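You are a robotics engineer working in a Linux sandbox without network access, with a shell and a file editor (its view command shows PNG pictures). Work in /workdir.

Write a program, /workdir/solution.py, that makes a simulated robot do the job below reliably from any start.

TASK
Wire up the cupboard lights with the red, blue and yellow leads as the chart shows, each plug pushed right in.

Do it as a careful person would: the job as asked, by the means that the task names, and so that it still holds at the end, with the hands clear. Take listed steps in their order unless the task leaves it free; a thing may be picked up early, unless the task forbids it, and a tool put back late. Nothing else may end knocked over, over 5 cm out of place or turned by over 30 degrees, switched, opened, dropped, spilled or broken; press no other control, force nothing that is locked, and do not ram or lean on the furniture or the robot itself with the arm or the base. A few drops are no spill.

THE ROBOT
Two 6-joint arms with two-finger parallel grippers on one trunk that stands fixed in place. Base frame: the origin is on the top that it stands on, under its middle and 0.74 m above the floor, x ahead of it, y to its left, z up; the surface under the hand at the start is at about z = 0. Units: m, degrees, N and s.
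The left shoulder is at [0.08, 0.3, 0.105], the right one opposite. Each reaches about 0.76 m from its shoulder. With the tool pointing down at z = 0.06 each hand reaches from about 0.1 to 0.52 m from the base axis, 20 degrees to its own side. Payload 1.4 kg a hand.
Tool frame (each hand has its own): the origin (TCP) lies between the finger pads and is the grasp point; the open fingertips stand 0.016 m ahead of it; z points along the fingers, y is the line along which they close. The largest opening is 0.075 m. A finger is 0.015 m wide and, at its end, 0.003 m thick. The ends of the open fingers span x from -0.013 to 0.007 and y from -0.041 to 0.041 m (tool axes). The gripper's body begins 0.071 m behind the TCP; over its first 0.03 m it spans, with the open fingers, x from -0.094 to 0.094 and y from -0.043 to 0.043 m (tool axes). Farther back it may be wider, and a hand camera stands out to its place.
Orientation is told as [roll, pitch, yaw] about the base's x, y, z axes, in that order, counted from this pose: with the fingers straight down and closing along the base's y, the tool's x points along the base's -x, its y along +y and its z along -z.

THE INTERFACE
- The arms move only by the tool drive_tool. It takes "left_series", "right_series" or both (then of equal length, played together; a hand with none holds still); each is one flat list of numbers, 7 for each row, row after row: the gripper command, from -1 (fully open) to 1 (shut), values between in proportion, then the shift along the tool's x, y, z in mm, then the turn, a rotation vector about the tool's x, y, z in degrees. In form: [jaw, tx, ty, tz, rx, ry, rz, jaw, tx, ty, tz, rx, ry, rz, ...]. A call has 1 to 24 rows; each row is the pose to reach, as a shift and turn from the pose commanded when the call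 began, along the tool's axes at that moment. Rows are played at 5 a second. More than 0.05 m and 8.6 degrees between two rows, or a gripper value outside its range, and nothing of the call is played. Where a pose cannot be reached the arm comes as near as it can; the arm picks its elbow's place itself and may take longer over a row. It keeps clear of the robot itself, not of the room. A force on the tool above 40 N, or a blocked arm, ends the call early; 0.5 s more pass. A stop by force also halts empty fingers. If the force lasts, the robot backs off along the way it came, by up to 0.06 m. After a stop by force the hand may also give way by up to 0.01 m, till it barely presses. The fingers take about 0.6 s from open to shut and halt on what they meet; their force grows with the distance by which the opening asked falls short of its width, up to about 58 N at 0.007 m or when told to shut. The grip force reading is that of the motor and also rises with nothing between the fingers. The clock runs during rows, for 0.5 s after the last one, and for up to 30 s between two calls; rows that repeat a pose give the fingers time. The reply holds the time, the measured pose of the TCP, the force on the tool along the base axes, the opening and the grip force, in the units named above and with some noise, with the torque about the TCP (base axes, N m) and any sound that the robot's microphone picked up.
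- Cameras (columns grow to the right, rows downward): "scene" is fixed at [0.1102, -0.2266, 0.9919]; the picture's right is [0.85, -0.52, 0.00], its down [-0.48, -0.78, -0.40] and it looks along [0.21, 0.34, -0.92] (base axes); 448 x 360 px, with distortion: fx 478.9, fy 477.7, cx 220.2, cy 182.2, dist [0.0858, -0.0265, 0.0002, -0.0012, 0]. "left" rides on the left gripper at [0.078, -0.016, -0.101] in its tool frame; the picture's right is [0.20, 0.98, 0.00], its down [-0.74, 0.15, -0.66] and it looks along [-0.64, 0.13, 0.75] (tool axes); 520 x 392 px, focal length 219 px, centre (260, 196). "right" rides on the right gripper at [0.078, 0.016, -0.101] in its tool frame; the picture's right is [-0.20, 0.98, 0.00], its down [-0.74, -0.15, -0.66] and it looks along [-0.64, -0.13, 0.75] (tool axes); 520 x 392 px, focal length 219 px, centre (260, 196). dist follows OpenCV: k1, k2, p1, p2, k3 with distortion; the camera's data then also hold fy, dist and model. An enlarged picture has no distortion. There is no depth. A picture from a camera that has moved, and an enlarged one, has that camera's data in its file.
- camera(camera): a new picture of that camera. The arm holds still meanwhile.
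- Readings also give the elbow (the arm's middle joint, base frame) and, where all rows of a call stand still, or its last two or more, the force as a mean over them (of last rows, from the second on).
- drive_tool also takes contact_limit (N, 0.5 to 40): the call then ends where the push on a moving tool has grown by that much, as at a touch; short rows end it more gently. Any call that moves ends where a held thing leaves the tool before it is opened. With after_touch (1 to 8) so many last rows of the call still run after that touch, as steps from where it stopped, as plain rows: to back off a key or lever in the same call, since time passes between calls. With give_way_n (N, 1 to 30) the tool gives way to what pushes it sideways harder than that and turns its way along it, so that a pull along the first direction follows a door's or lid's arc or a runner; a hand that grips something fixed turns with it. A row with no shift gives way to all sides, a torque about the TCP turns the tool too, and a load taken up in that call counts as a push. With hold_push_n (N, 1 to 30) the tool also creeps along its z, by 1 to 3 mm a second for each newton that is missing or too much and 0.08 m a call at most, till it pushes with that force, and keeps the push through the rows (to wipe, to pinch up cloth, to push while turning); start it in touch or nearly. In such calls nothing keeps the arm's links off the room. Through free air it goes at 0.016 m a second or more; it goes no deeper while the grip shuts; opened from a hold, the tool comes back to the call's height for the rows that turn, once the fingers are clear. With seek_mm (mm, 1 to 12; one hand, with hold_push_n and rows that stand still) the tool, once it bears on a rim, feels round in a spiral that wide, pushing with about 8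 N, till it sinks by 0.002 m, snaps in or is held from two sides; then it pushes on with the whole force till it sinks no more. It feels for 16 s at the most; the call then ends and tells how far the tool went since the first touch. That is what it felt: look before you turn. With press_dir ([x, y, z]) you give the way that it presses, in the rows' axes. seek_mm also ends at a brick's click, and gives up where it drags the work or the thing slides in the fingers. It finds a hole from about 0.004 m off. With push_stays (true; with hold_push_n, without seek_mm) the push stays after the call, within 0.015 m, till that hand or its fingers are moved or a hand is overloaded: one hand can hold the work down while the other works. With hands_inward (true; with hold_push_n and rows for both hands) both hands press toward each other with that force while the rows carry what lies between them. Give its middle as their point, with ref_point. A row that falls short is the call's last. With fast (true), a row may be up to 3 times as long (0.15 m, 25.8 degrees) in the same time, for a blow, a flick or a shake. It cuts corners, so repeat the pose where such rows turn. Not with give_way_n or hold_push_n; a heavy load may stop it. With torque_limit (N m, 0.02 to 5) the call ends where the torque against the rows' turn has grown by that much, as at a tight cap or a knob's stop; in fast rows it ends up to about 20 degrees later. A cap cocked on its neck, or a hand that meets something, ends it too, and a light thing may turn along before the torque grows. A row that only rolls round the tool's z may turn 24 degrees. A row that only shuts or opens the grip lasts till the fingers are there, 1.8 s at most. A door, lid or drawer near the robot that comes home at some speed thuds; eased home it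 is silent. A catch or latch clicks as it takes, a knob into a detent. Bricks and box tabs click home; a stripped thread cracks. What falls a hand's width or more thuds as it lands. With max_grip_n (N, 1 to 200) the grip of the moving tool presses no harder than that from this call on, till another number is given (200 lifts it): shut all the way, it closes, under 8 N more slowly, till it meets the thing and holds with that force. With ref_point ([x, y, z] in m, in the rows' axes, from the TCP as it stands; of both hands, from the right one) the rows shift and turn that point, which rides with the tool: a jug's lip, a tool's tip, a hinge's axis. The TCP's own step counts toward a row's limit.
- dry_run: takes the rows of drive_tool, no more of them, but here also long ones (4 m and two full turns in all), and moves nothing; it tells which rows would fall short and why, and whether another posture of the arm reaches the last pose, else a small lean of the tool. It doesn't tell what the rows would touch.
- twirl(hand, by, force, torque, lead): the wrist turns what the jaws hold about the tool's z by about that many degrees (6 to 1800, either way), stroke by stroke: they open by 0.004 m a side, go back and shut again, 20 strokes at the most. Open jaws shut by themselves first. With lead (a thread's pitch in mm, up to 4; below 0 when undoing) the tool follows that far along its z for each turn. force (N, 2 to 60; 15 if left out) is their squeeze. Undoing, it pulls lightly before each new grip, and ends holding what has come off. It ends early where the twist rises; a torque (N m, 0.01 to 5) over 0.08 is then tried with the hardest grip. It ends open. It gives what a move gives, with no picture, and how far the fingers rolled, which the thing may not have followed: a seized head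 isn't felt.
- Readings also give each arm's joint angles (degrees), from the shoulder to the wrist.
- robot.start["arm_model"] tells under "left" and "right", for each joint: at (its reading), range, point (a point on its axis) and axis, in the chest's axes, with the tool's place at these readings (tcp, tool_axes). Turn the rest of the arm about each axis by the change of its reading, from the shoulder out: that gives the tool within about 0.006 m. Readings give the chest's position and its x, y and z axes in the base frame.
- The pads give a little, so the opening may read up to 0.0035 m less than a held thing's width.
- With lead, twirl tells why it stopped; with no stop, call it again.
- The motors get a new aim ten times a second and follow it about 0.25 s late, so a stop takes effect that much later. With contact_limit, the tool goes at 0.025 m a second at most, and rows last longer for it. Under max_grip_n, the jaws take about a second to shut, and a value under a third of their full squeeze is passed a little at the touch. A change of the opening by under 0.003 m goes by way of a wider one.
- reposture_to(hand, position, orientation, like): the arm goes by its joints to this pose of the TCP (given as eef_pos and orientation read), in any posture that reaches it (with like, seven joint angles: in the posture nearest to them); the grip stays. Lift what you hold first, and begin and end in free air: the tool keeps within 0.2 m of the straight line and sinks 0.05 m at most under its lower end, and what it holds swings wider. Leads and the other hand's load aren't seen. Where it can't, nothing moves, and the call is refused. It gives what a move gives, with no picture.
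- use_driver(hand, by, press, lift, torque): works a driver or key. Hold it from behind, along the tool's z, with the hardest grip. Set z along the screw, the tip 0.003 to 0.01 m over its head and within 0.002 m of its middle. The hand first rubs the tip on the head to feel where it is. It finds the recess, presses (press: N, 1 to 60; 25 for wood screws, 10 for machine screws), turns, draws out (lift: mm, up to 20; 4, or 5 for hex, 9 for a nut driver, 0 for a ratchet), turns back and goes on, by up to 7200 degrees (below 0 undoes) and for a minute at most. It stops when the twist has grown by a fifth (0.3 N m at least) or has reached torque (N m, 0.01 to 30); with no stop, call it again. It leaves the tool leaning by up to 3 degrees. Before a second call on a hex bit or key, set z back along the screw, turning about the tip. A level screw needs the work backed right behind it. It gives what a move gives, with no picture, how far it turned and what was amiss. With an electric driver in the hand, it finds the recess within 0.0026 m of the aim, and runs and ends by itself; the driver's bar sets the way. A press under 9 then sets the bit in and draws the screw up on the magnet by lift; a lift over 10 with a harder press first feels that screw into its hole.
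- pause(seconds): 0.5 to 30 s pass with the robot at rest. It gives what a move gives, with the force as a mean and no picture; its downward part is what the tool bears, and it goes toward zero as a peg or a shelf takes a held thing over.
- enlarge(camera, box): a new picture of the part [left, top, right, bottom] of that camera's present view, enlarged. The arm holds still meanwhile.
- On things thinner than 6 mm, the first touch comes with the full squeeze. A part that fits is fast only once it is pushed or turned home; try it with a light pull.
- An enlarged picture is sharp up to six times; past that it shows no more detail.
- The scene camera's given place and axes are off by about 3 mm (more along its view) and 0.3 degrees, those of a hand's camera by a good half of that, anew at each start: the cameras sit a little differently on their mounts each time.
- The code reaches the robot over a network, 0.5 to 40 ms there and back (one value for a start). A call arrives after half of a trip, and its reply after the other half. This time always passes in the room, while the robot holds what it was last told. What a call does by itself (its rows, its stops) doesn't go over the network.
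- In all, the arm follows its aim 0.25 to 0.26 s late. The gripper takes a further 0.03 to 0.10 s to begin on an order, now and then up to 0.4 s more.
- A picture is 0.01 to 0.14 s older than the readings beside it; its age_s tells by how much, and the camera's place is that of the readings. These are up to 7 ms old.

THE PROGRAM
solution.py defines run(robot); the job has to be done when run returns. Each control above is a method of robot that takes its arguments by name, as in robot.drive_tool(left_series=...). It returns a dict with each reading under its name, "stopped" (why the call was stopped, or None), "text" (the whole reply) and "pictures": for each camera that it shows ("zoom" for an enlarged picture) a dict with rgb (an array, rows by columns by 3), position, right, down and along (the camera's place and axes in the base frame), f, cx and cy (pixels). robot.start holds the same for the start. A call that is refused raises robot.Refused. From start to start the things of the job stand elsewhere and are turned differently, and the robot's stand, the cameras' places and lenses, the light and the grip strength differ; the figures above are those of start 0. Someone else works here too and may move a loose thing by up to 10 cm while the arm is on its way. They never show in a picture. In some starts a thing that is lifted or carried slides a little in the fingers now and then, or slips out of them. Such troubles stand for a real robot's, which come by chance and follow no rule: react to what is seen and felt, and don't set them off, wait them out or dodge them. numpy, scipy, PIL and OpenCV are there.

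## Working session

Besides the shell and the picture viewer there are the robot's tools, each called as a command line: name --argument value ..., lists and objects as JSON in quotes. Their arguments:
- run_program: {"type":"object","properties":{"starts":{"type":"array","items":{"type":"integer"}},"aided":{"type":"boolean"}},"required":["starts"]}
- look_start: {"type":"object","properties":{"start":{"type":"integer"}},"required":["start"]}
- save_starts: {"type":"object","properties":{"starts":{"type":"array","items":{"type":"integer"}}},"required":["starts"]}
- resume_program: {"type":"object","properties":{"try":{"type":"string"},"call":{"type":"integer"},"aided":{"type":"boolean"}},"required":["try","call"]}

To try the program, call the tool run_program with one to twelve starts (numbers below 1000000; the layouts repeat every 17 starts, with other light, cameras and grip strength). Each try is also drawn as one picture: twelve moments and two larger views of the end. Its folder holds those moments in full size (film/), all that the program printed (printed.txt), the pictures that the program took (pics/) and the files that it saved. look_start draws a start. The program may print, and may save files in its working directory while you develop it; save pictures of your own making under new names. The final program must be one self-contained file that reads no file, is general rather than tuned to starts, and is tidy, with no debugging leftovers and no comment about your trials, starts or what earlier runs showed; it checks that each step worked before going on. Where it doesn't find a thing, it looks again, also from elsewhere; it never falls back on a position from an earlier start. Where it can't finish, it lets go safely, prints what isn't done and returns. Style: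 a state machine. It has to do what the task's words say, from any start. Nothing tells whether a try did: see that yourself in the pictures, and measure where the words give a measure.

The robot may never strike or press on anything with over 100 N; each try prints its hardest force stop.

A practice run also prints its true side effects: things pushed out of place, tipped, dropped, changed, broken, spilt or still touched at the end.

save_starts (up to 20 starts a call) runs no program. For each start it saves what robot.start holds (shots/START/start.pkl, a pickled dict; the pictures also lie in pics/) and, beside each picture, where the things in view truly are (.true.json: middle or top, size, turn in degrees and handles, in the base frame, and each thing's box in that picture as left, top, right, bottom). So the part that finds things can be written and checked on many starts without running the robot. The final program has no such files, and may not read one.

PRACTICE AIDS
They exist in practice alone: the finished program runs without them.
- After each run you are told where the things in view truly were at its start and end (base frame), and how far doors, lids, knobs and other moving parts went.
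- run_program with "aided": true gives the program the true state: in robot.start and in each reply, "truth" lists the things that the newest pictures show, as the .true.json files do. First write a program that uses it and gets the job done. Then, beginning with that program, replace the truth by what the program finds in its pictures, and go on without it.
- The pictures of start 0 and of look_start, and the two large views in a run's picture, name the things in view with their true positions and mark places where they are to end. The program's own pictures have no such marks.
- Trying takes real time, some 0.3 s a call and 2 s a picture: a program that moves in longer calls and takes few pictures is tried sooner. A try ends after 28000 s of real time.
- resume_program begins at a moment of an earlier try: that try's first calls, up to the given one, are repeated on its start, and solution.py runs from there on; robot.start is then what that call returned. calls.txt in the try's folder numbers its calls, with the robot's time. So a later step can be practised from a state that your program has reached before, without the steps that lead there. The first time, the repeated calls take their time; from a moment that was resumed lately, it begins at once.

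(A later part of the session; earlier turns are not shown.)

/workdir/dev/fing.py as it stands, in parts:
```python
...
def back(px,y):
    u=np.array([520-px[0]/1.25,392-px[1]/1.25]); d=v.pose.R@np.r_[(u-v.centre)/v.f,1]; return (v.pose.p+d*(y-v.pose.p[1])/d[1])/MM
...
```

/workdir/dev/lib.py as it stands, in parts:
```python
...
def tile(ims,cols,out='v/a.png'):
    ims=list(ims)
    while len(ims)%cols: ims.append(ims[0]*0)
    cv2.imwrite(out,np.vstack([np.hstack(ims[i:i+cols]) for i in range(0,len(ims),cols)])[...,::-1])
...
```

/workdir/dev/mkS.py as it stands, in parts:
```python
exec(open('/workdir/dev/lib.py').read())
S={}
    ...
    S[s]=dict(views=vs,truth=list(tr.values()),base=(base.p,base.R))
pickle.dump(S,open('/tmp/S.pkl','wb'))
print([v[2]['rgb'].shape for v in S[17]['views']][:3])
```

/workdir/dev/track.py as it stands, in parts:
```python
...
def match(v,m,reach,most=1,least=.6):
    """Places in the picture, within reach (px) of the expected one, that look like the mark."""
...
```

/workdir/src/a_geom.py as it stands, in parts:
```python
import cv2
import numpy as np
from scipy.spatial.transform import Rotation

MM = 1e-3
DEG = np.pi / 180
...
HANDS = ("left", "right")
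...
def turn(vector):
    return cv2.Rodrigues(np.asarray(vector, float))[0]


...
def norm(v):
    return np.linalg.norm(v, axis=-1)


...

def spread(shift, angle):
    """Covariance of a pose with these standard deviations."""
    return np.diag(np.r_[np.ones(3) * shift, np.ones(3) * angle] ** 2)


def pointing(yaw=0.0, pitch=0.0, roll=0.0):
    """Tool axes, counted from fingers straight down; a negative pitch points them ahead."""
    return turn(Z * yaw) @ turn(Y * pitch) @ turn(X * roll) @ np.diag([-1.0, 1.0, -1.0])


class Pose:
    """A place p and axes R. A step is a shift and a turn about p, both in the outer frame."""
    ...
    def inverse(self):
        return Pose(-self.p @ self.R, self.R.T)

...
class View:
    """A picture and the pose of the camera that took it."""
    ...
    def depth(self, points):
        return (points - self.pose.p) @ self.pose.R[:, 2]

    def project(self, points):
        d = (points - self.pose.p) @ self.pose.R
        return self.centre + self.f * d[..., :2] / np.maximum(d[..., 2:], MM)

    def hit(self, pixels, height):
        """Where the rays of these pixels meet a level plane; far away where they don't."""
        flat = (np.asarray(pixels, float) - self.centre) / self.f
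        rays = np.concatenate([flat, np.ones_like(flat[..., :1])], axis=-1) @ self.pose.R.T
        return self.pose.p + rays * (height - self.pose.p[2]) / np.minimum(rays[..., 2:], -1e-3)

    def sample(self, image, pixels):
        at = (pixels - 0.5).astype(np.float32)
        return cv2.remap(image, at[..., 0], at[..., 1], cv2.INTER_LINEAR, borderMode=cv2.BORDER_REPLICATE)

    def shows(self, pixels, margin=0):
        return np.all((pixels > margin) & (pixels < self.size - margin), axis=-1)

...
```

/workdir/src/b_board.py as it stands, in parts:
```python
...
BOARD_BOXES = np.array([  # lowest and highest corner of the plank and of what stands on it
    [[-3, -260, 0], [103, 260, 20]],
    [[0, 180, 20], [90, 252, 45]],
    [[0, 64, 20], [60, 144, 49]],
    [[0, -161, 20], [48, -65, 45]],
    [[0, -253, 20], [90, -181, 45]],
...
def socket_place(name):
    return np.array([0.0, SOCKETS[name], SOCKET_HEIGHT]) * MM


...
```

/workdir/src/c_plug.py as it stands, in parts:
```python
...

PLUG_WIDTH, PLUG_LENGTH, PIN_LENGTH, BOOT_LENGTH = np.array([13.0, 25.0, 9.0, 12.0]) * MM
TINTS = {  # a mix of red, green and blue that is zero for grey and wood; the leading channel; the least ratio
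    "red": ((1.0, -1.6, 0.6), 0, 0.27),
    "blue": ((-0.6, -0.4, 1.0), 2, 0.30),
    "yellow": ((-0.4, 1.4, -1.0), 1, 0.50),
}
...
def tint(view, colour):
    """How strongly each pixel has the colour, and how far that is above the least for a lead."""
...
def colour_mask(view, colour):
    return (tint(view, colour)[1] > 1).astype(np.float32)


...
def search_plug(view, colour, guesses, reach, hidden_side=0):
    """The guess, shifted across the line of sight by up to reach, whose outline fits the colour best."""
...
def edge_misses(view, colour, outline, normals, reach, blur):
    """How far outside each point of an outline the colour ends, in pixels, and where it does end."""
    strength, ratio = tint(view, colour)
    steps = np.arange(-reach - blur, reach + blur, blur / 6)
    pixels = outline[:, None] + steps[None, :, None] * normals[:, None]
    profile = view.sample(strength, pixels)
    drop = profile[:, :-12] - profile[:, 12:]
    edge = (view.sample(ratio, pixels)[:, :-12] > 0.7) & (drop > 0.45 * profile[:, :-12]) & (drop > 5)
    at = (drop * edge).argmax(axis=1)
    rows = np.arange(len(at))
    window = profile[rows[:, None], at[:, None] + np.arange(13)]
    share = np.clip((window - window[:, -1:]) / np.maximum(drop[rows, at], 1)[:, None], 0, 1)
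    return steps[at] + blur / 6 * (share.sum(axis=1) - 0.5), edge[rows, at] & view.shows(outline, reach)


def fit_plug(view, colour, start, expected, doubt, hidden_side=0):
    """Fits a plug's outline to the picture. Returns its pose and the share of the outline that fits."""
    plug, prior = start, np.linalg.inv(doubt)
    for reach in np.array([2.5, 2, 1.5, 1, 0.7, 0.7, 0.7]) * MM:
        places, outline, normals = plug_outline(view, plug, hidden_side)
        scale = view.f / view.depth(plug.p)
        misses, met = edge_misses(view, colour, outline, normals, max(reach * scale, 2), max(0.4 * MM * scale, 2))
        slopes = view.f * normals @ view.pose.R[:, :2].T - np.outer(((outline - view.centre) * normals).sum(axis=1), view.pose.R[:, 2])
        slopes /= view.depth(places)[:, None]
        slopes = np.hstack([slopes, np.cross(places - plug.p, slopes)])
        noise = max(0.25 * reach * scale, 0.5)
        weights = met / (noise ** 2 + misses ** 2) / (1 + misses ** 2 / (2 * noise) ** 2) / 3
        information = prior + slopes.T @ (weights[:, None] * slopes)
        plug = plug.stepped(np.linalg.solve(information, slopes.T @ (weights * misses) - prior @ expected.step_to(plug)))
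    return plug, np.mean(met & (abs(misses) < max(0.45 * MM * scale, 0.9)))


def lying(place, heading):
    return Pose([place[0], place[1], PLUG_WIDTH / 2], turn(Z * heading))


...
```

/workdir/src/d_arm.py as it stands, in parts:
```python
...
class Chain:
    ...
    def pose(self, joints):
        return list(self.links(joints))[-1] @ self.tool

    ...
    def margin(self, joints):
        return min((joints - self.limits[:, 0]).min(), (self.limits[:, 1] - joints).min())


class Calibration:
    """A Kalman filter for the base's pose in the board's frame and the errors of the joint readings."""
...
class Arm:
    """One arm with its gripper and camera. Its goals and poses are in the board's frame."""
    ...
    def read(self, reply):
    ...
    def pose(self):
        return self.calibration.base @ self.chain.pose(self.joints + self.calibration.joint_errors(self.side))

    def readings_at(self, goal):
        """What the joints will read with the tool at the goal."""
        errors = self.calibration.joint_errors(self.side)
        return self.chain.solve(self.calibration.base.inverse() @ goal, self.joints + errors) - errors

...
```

View /workdir/v/a.png

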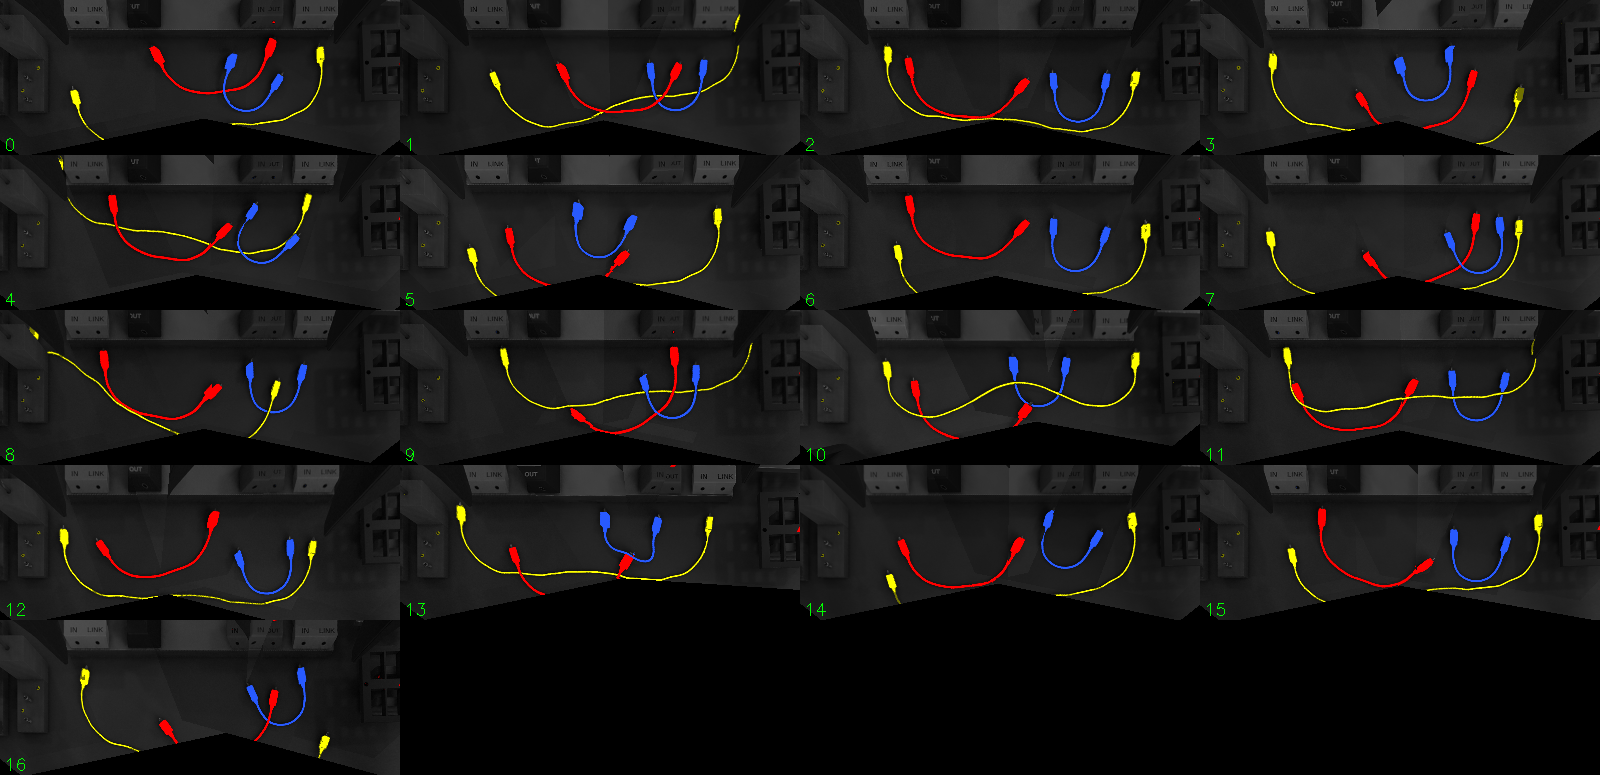

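```bash
cd /workdir && python3 - <<'E'
exec(open('/workdir/dev/lib.py').read())
S=pickle.load(open('/tmp/S.pkl','rb'))
def patch(x0,x1,y0,y1,z0,z1):
    r=np.random.RandomState(0).rand(20,20,3); return (np.array([x0,y0,z0])+r*[x1-x0,y1-y0,z1-z0])*MM
for s,d in sorted(S.items()):
    V=[View(p,Pose(*ps)) for _,_,p,ps in d['views']]; out=[]
    for c in TINTS:
        lo=9;hi=-9
        for v in V:
            if v.f<300: continue
            r=tint(v,c)[1]*TINTS[c][2]
            for n,p,_ in d['truth']:
                px=v.project(p[None,None]+patch(-3,3,-3,3,3,5))
                if n==c and v.shows(px,10).all() and p[0]<-25*MM: lo=min(lo,np.median(v.sample(r,px)))
            for P in (patch(-3,-3,-250,250,3,15),patch(-140,0,320,350,20,20),patch(-30,-10,-60,60,0,0),patch(0,0,-160,-70,22,27)):
                px=v.project(P); m=v.shows(px)
                if m.sum()>50: hi=max(hi,np.percentile(v.sample(r,px)[m],90))
        out.append('%s %.2f/%.2f'%(c,lo,hi))
    print(s%17,*out)
E
```

```text
0 red 0.62/0.11 blue 0.39/0.10 yellow 0.54/0.25
1 red 0.60/0.10 blue 0.46/0.10 yellow 0.56/0.25
2 red 0.03/0.11 blue 0.37/0.11 yellow 0.28/0.25
3 red 0.34/0.11 blue 0.39/0.11 yellow 0.02/0.25
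4 red 0.52/0.12 blue -0.16/0.10 yellow 9.00/0.24
5 red 0.60/0.11 blue 0.41/0.09 yellow 0.55/0.24
6 red 0.56/0.12 blue 0.47/0.10 yellow 0.54/0.24
7 red 0.62/0.11 blue 0.48/0.09 yellow 0.53/0.25
8 red 0.06/0.11 blue 0.44/0.11 yellow 0.58/0.25
9 red 0.02/0.12 blue 0.35/0.11 yellow 9.00/0.24
10 red 0.62/0.10 blue 0.36/0.22 yellow 0.03/0.24
11 red 0.56/0.12 blue 0.47/0.10 yellow 0.56/0.24
12 red -0.00/0.38 blue 0.46/0.10 yellow 0.07/0.24
13 red 0.59/0.11 blue 0.42/0.46 yellow 0.51/0.25
14 red 0.18/0.10 blue 0.26/0.09 yellow 0.37/0.24
15 red 0.52/0.10 blue 0.47/0.10 yellow 0.54/0.25
16 red 0.40/0.13 blue 0.30/0.10 yellow 0.44/0.24
```

```bash
cd /workdir && python3 - <<'E'
exec(open('/workdir/dev/lib.py').read())
class Rb: start=pickle.load(open('shots/0/start.pkl','rb'))
for bx in (-.38,-.335):
  cal=Calibration(Pose([bx,-.065,0])); L,R=[Arm(Rb,h,cal) for h in HANDS]
  for a,s in ((L,1),(R,-1)):
    for x,y,z,pitch,yaw in ((-.13,.15,.17,-5,0),(-.14,.2,.18,-10,10),(-.15,.2,.2,-12,10),(-.16,.2,.22,-15,10),(-.15,.24,.2,-12,5),(-.18,.12,.17,-3,0),(-.2,.1,.15,0,0)):
        g=Pose([x,s*y,z],pointing(s*yaw*DEG,pitch*DEG)); q=a.readings_at(g)
        v=View(a.picture,g@a.mount); cam=cal.base.inverse()@v.pose.p
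        ys=np.array([0,.15,.28])*s; xs=np.arange(-.4,.2,.002)
        near=[xs[v.shows(v.project(np.c_[xs,xs*0+yy,xs*0]))].min() for yy in ys]
        print(bx,a.hand,(x,y,z,pitch,yaw),q/DEG,'m%.0f'%(a.chain.margin(q)/DEG),'near',np.array(near)/MM,'tip %.0f'%(v.hit(v.project(g@(Z*.016)),0)[0]/MM),'camr %.0f'%(norm(cam[:2]-[.06,.3*s])/MM))
E
```

```text
-0.38 left (-0.13, 0.15, 0.17, -5, 0) [ 21.15  -8.41 101.43  82.31  91.8   21.07] m6 near [-168. -198. -226.] tip -8 camr 146
-0.38 left (-0.14, 0.2, 0.18, -10, 10) [  9.45 -17.26 105.56  82.25  93.31  19.18] m6 near [-116. -176. -228.] tip 9 camr 113
-0.38 left (-0.15, 0.2, 0.2, -12, 10) [ 10.6  -19.56 102.28  86.02  94.19  20.19] m2 near [-114. -174. -228.] tip 30 camr 103
-0.38 left (-0.16, 0.2, 0.22, -15, 10) [ 12.36 -22.12  98.96  89.24  95.65  21.67] m-1 near [-108. -168. -222.] tip 62 camr 94
-0.38 left (-0.15, 0.24, 0.2, -12, 5) [ -1.89 -20.35 102.82  85.55  90.64   3.04] m2 near [-120. -166. -206.] tip 35 camr 78
-0.38 left (-0.18, 0.12, 0.17, -3, 0) [ 33.24 -13.33 105.58  85.24  91.64  33.2 ] m3 near [-230. -260. -288.] tip -67 camr 143
-0.38 left (-0.2, 0.1, 0.15, 0, 0) [ 39.42 -12.77 110.22  82.55  90.    39.42] m5 near [-262. -294. -320.] tip -113 camr 157
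-0.38 right (-0.13, 0.15, 0.17, -5, 0) [44.43  7.55 85.58 83.3  93.49 44.32] m5 near [-166. -198. -224.] tip -7 camr 253
-0.38 right (-0.14, 0.2, 0.18, -10, 10) [39.91 -4.53 95.31 82.74 97.63 49.48] m5 near [-114. -174. -226.] tip 11 camr 216
-0.38 right (-0.15, 0.2, 0.2, -12, 10) [42.52 -5.98 91.83 86.77 99.49 51.91] m1 near [-114. -174. -226.] tip 32 camr 211
-0.38 right (-0.16, 0.2, 0.22, -15, 10) [ 45.99  -7.33  88.16  90.64 102.38  55.06] m-3 near [-108. -168. -220.] tip 65 camr 207
-0.38 right (-0.15, 0.24, 0.2, -12, 5) [ 34.85 -11.63  96.62  85.74  97.65  39.24] m2 near [-120. -166. -206.] tip 37 camr 166
-0.38 right (-0.18, 0.12, 0.17, -3, 0) [54.42  6.71 86.76 84.78 92.43 54.39] m3 near [-228. -260. -286.] tip -66 camr 266
-0.38 right (-0.2, 0.1, 0.15, 0, 0) [58.24  8.86 89.37 81.77 89.99 58.25] m6 near [-262. -292. -320.] tip -112 camr 283
-0.335 left (-0.13, 0.15, 0.17, -5, 0) [ 25.95 -17.15 108.1   84.55  92.19  25.86] m3 near [-168. -198. -226.] tip -8 camr 117
-0.335 left (-0.14, 0.2, 0.18, -10, 10) [ 12.22 -26.41 110.98  86.16  93.76  21.92] m2 near [-116. -176. -228.] tip 9 camr 81
-0.335 left (-0.15, 0.2, 0.2, -12, 10) [ 14.05 -28.28 106.97  90.32  94.86  23.58] m-2 near [-114. -174. -228.] tip 30 camr 75
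-0.335 left (-0.16, 0.2, 0.22, -15, 10) [ 16.97 -30.27 102.76  94.07  96.74  26.17] m-6 near [-108. -168. -222.] tip 62 camr 71
-0.335 left (-0.15, 0.24, 0.2, -12, 5) [ -2.53 -29.32 107.49  89.83  90.51   2.42] m-2 near [-120. -166. -206.] tip 35 camr 36
-0.335 left (-0.18, 0.12, 0.17, -3, 0) [ 41.4  -20.88 110.75  87.88  91.98  41.36] m0 near [-230. -260. -288.] tip -67 camr 132
-0.335 left (-0.2, 0.1, 0.15, 0, 0) [ 48.56 -19.85 115.2   84.65  90.    48.56] m3 near [-262. -294. -320.] tip -113 camr 151
-0.335 right (-0.13, 0.15, 0.17, -5, 0) [50.96  0.97 92.67 83.2  93.88 50.85] m5 near [-166. -198. -224.] tip -7 camr 237
-0.335 right (-0.14, 0.2, 0.18, -10, 10) [ 47.43 -11.15 100.93  84.8   98.41  57.03] m3 near [-114. -174. -226.] tip 11 camr 201
-0.335 right (-0.15, 0.2, 0.2, -12, 10) [ 50.8  -12.04  96.8   89.32 100.45  60.26] m-1 near [-114. -174. -226.] tip 32 camr 199
-0.335 right (-0.16, 0.2, 0.22, -15, 10) [ 55.25 -12.6   92.31  93.9  103.59  64.49] m-6 near [-108. -168. -220.] tip 65 camr 198
-0.335 right (-0.15, 0.24, 0.2, -12, 5) [ 42.96 -18.51 101.45  88.95  98.88  47.33] m-1 near [-120. -166. -206.] tip 37 camr 151
-0.335 right (-0.18, 0.12, 0.17, -3, 0) [62.    1.57 92.3  84.72 92.64 61.97] m3 near [-228. -260. -286.] tip -66 camr 260
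-0.335 right (-0.2, 0.1, 0.15, 0, 0) [65.81  4.19 94.59 81.22 89.99 65.81] m7 near [-262. -292. -320.] tip -112 camr 280
```

```bash
cd /workdir && python3 - <<'E'
import pickle,glob,collections,re
c=collections.Counter()
for f in sorted(glob.glob('runs/00[3-8]*/log.pkl')):
    log=pickle.load(open(f,'rb'))
    for e in log:
        o=e[-1]
        if not isinstance(o,dict) or 'text' not in o: continue
        for l in o['text'].split('\n'):
            if not re.match(r'(left_|right_|clock|chest)',l): c[re.sub(r'[-\d.]+','#',l)[:330]]+=1
for k,v in c.most_common(25): print(v,k)
E
```

```text
235 right joints allow a turn about the tool's z of: [#, #]
196 # times; it has an f, cx and cy of its own
167 taken
166 left joints allow a turn about the tool's z of: [#, #]
78 stops so far: #, the hardest at # N
53 stops so far: #
4 left hand out of reach, approached as far as the arm can: row # (row #: joint # at its end (# is at the shoulder); short by # m and # degrees)
3 stopped in row # (left hand): the arm was blocked; the commanded pose is now the measured one
2 right hand out of reach, approached as far as the arm can: row # (row #: joint # at its end (# is at the shoulder); short by # m and # degrees)
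2 heard: snap
1 stopped (right hand): the force on the tool passed its limit at # N (the readings are from after the stop); the commanded pose is now the measured one
```

```bash
cd /workdir && python3 - <<'E'
p='src/a_geom.py'; s=open(p).read()
s=s.replace('''import cv2
import numpy as np
from scipy.spatial.transform import Rotation
''','''"""Wires up the cupboard lights: a state machine that finds the leads and plugs them in by the chart."""

from collections import Counter, namedtuple

import cv2
import numpy as np
from scipy.sparse import csgraph
from scipy.spatial import cKDTree
from scipy.spatial.transform import Rotation
''')
a=s.index('def spread(');b=s.index('def pointing(')
s=s[:a]+'''def resample(line, spacing):
    """Evenly spaced points along a line."""
    way = np.r_[0, np.cumsum(norm(np.diff(line, axis=0)))]
    return np.array([np.interp(np.arange(0, way[-1] + 1e-9, spacing), way, c) for c in line.T]).T


'''+s[b:]
open(p,'w').write(s)

p='src/c_plug.py'; s=open(p).read()
s=s.replace('1.0), 2, 0.30)','1.0), 2, 0.24)').replace('-1.0), 1, 0.50)','-1.0), 1, 0.38)').replace('[:, :-12] > 0.7)','[:, :-12] > 0.85)')
s=s.replace('''PLUG_WIDTH, PLUG_LENGTH, PIN_LENGTH, BOOT_LENGTH = np.array([13.0, 25.0, 9.0, 12.0]) * MM
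''','''PLUG_WIDTH, PLUG_LENGTH, PIN_LENGTH = np.array([13.0, 25.0, 9.0]) * MM
MIDDLE, TIP = -X * PLUG_LENGTH / 2, X * PIN_LENGTH
# How far a plug may be from where it is expected: along and about its x, y and z, in mm and degrees.
LYING = (20, 20, 0.3, 1.5, 1.5, 30)
GRIPPED = (1, 3, 0.3, 3, 0.7, 5)
CARRIED = (0.5, 0.4, 0.7, 1, 2, 1)
SOCKETED = (6, 0.5, 0.4, 8, 2, 2)
''')
s=s.replace('def fit_plug(view, colour, start, expected, doubt, hidden_side=0):','def fit_plug(view, colour, start, expected, freedom, hidden_side=0):')
s=s.replace('''    plug, prior = start, np.linalg.inv(doubt)
''','''    plug, axes = start, np.kron(np.eye(2), expected.R)
    prior = axes / (freedom * np.repeat([MM, DEG], 3)) ** 2 @ axes.T
''')
a=s.index('def lying(')
s=s[:a]+'''def locate_plug(view, colour, expected, freedom, reach, hidden_side=0):
    """Looks for a plug within reach of where it is expected. Returns what fit_plug does."""
    _, start = search_plug(view, colour, [expected], reach, hidden_side)
    return fit_plug(view, colour, start, expected, freedom, hidden_side)


def lying(middle, heading):
    R = turn(Z * heading)
    return Pose([middle[0], middle[1], PLUG_WIDTH / 2] - R @ MIDDLE, R)


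def on_bench(points):
    """Which points lie on the open bench in front of the board or beside its ends."""
    x, y = points[..., 0], abs(points[..., 1])
    return (x > -0.32) & (y < 0.32) & ((x < -5 * MM) | (y > 0.263) & (x < 0.07))


def rate_lying(view, colour, guess):
    """Fits a plug on the bench and rates it: the outline must fit and the lead must leave at the back."""
    plug, share = fit_plug(view, colour, guess, guess, LYING)
    axis = np.array([np.linspace(-30, -42, 6), np.linspace(10, 20, 6)])[..., None] * X * MM
    behind, ahead = view.sample(colour_mask(view, colour), view.project(plug @ axis)).mean(axis=1)
    return share + (behind - ahead) / 2, plug


def find_plugs(view, colour):
    """The plugs of a colour that lie on the bench, as (rating, pose)."""
    mask = cv2.morphologyEx(colour_mask(view, colour), cv2.MORPH_CLOSE, np.ones((3, 3))).astype(np.uint8)
    thickness = cv2.distanceTransform(mask, cv2.DIST_L2, 5)
    rows, columns = np.nonzero((thickness > 1.9) & (thickness == cv2.dilate(thickness, np.ones((5, 5)))))
    places = view.hit(np.c_[columns, rows] + 0.5, PLUG_WIDTH / 2)
    radii = thickness[rows, columns] * view.depth(places) / view.f
    plugs, tried = [], []
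    for k in np.argsort(-radii):
        place = places[k]
        if not (5 * MM < radii[k] < 13 * MM and on_bench(place)) or any(norm(place - other) < 16 * MM for other in tried):
            continue
        tried.append(place)
        score, guess = search_plug(view, colour, [lying(place, heading) for heading in np.arange(0, 360, 15) * DEG], 7 * MM)
        if score > 0.35:
            middle = view.hit(view.project(guess @ MIDDLE), PLUG_WIDTH / 2)
            fits = [rate_lying(view, colour, lying(middle, guess.heading + flip)) for flip in (0, np.pi)]
            rating, plug = max(fits, key=lambda fit: fit[0])
            if rating > 0.7 and on_bench(plug @ MIDDLE):
                plugs.append((rating, plug))
    return plugs
'''
open(p,'w').write(s)
E
cat > src/d_bench.py <<'E'


# ---------------------------------------------------------------- what lies on the bench
# Obstacles are rows of x, y, z and radius.

LEAD_RADIUS = 2.5 * MM
LINK = 3 * MM  # between the points of a strand
CELLS = np.mgrid[-320:70:2, -320:320:2, 2.5:3].transpose(1, 2, 3, 0)[:, :, 0] * MM
NEIGHBOUR_BOXES = np.array([  # room left for the racks and the tool block beyond the board's ends
    [[-170, -360, 0], [200, -284, 48]],
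    [[-170, 296, 0], [60, 360, 70]],
    [[-75, 302, 0], [5, 360, 100]],
    [[-75, 302, 0], [5, 360, 190]],
]) * MM
End = namedtuple("End", "place plug strand")  # a lead's loose end; its plug or its strand may be unseen


def balls(places, radius):
    return np.c_[places, np.broadcast_to(radius, len(places))]


def lid(low, high):
    """Points all over the top of a box."""
    xs, ys = (np.linspace(low[k], high[k], int((high[k] - low[k]) / (8 * MM)) + 2) for k in (0, 1))
    return np.array([(x, y, high[2]) for x in xs for y in ys])


FIXTURES = balls(np.vstack([lid(*box) for box in (*BOARD_BOXES, *NEIGHBOUR_BOXES)]), 0)


def plug_balls(plug):
    along, radii = np.array([(5, -5, -12.5, -20, -31, -41), (3, 7.5, 7.5, 7.5, 4.5, 3)]) * MM
    return balls(plug @ np.outer(along, X), radii)


def trace(points):
    """The middle lines of the strands that the points form; gaps where leads cross are bridged."""
    if len(points) == 0:
        return []
    tree = cKDTree(points)
    links = tree.sparse_distance_matrix(tree, 26 * MM, output_type="coo_matrix").tocsr().power(2)
    count, labels = csgraph.connected_components(links)
    strands = []
    for members in (np.flatnonzero(labels == label) for label in range(count)):
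        end = members[0]
        for _ in range(2):
            costs, before = csgraph.dijkstra(links, indices=end, return_predecessors=True)
            end = members[costs[members].argmax()]
        path = [end]
        while before[path[-1]] >= 0:
            path.append(before[path[-1]])
        line = np.array([points[near].mean(axis=0) for near in tree.query_ball_point(points[path], 7 * MM)])
        strands.append(resample(line, LINK))
    return [strand for strand in strands if len(strand) > 8]


class Bench:
    """The loose plugs and the course of each lead, as some views show them."""

    def __init__(self, views, seated):
        self.seated, self.plugs, self.strands = dict(seated), {}, {}
        for colour in TINTS:
            seen, fits = np.zeros(CELLS.shape[:2], bool), []
            for view in views:
                pixels = view.project(CELLS)
                near = abs(CELLS[..., 1] - view.pose.p[1]) < 0.2
                seen |= near & view.shows(pixels) & (view.sample(colour_mask(view, colour), pixels) > 0.5)
                fits += [(rating + view.f / view.depth(plug.p) / 1e4, plug) for rating, plug in find_plugs(view, colour)]
            points = CELLS[seen & on_bench(CELLS)]
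            self.strands[colour] = trace(points[::len(points) // 3000 + 1])
            plugs = []
            for _, plug in sorted(fits, key=lambda fit: -fit[0]):
                if all(norm(plug @ MIDDLE - other @ MIDDLE) > 12.5 * MM for other in plugs):
                    plugs.append(plug)
            self.plugs[colour] = plugs[:2]

    def ends(self, colour):
        """The loose ends of a lead, from right to left."""
        sockets = [socket_place(name) * (0, 1, 0) for name, held in self.seated.items() if held == colour]
        ways = [way for strand in self.strands[colour] for way in (strand, strand[::-1])]
        ends = []
        for plug in self.plugs[colour][:2 - len(sockets)]:
            near = [way for way in ways if norm(way[0] - plug.p) < 25 * MM]
            ends.append(End(plug @ MIDDLE, plug, max(near, key=len, default=None)))
        for way in sorted(ways, key=lambda way: -way[0, 0] - abs(way[0, 1]) / 2):
            taken = sockets + [end.place for end in ends]
            if len(taken) < 2 and len(way) > 15 and all(norm(way[0] - place) > 30 * MM for place in taken):
                ends.append(End(way[0], None, way))
        return sorted(ends, key=lambda end: end.place[1])

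    def hard(self):
        """What the gripper must not touch."""
        return np.vstack([FIXTURES, *(plug_balls(Pose(socket_place(name))) for name in self.seated)])

    def loose_plugs(self, but=None):
        plugs = [plug for plugs in self.plugs.values() for plug in plugs if plug is not but]
        return np.vstack([np.zeros((0, 4)), *map(plug_balls, plugs)])

    def leads(self, colour, but):
        """The points of all leads, but for those of one colour that lie along a line."""
        points, line = [np.zeros((0, 3))], cKDTree(but)
        for other, strands in self.strands.items():
            points += [strand[(other != colour) | (line.query(strand)[0] > 12 * MM)] for strand in strands]
        return balls(np.vstack(points), LEAD_RADIUS)
E
git mv 2>/dev/null; mv src/d_arm.py src/e_arm.py
cat > dev/drawb.py <<'E'
def draw_bench(B,views,k=1.0,text=''):
    xs=np.arange(70,-300,-1/k)*MM; ys=np.arange(330,-330,-1/k)*MM
    P=np.stack(np.broadcast_arrays(xs[:,None],ys[None],.003),-1); out=np.zeros(P.shape,np.float32); best=np.zeros(P.shape[:2])
    for v in views:
        px=v.project(P); res=v.shows(px)/(abs(P[...,1]-v.pose.p[1])+.2)*(v.pose.p[0]+1); m=res>best; best[m]=res[m]; out[m]=v.sample(v.rgb,px)[m]
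    im=np.clip(out*1.2,0,255).astype(np.uint8)
    f=lambda p:(int(round((330-p[1]/MM)*k)),int(round((70-p[0]/MM)*k)))
    for c in TINTS:
        for s in B.strands[c]:
            for p in s[::2]: cv2.circle(im,f(p),0,(255,255,255),-1)
        for p in B.plugs[c]: cv2.arrowedLine(im,f(p@(-X*.025)),f(p@(X*.012)),(0,255,0),1,tipLength=.25)
        for e in B.ends(c):
            if e.plug is None or e.strand is None: cv2.circle(im,f(e.place),8,(255,0,255) if e.plug is None else (0,255,255),1)
    cv2.putText(im,str(text),(4,im.shape[0]-6),0,.5,(0,255,0),1)
    return im,f
E
python3 - <<'E'
exec(open('/workdir/dev/lib.py').read()); exec(open('/workdir/dev/drawb.py').read())
S=pickle.load(open('/tmp/S.pkl','rb')); ims=[]
for s,d in sorted(S.items()):
    V=[View(p,Pose(*ps)) for _,_,p,ps in d['views']]; V=[V[i] for i in (0,3,6,9)]
    t=time.time(); B=Bench(V,{}); t=time.time()-t
    print(s%17,'%.1fs'%t,{c[0]:[len(x)*3 for x in B.strands[c]] for c in TINTS},[ '%s%.2f'%(c[0],r) for v in V[:2] for c in TINTS for r,p in find_plugs(v,c)])
    ims.append(draw_bench(B,V,.6,s%17)[0][:190])
tile(ims,4)
E
```

```text
0 0.6s {'r': [339], 'b': [249], 'y': [120, 285]} ['r1.50', 'r1.25', 'b1.37', 'y1.50', 'r1.50', 'r1.50', 'b1.50', 'b1.49', 'y1.30']
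1 0.6s {'r': [339], 'b': [249], 'y': [543, 36]} ['r1.50', 'b1.47', 'y1.48', 'r1.50', 'r1.49', 'b1.48', 'b1.41']
2 0.6s {'r': [342], 'b': [246], 'y': [672]} ['r1.50', 'r1.47', 'b1.23', 'y1.47', 'r1.45', 'b1.49', 'b1.50', 'y1.49']
3 0.7s {'r': [165, 90], 'b': [255], 'y': [156, 261]} ['r1.41', 'b1.46', 'b1.50', 'y1.50', 'r1.50', 'r1.50', 'b1.50', 'b1.50', 'y1.50']
4 0.6s {'r': [342], 'b': [249], 'y': [414, 78, 30]} ['r1.37', 'r1.49', 'b1.42', 'r1.46', 'b1.50', 'b1.44', 'y1.33']
5 0.6s {'r': [150, 66], 'b': [252], 'y': [108, 267]} ['r1.50', 'r1.50', 'b1.43', 'b1.25', 'y1.50', 'r1.42', 'b1.50', 'b1.50', 'y1.15']
6 0.6s {'r': [342], 'b': [246], 'y': [219, 102]} ['r1.45', 'r1.50', 'b1.47', 'y1.50', 'r1.48', 'b1.49', 'b1.49', 'y1.45']
7 0.6s {'r': [186, 66], 'b': [249], 'y': [162, 204]} ['r1.42', 'b1.02', 'y1.48', 'r1.50', 'r1.49', 'b1.30', 'b1.49', 'y1.12']
8 0.6s {'r': [342], 'b': [252], 'y': [129, 225]} ['r1.48', 'r1.50', 'b1.38', 'r1.43', 'b1.49', 'b1.45', 'y1.47']
9 0.7s {'r': [339], 'b': [249], 'y': [552, 51]} ['r1.11', 'r1.48', 'r1.49', 'b1.34', 'y1.39', 'r1.49', 'r1.49', 'b1.41', 'b1.39']
10 0.7s {'r': [156, 63], 'b': [255], 'y': [672]} ['r1.49', 'r1.50', 'b1.49', 'b1.42', 'y1.45', 'r1.02', 'b1.50', 'b1.49', 'y1.23']
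11 0.6s {'r': [342], 'b': [249], 'y': [672]} ['r1.18', 'r1.34', 'r1.34', 'b1.43', 'y1.40', 'r1.09', 'b1.49', 'b1.09']
12 0.6s {'r': [342], 'b': [249], 'y': [363, 276]} ['r1.48', 'r1.49', 'b1.28', 'y1.50', 'r1.50', 'b1.49', 'b1.50', 'y1.22']
13 0.7s {'r': [123, 63], 'b': [252], 'y': [672]} ['r1.49', 'r1.48', 'b1.48', 'b1.42', 'y1.48', 'r1.43', 'b1.50', 'b1.50', 'y1.50', 'y1.50']
14 0.6s {'r': [348], 'b': [249], 'y': [60, 267]} ['r1.49', 'r1.50', 'b1.43', 'y1.49', 'y1.49', 'r1.49', 'b1.50', 'b1.49', 'y1.22']
15 0.6s {'r': [339], 'b': [246], 'y': [132, 324]} ['r1.49', 'r1.49', 'b1.46', 'y1.50', 'r1.49', 'b1.50', 'b1.45', 'y1.24']
16 0.6s {'r': [54, 108], 'b': [249], 'y': [48, 225]} ['r1.40', 'b1.38', 'y1.49', 'r1.50', 'b1.21', 'b1.49', 'y1.48']
```

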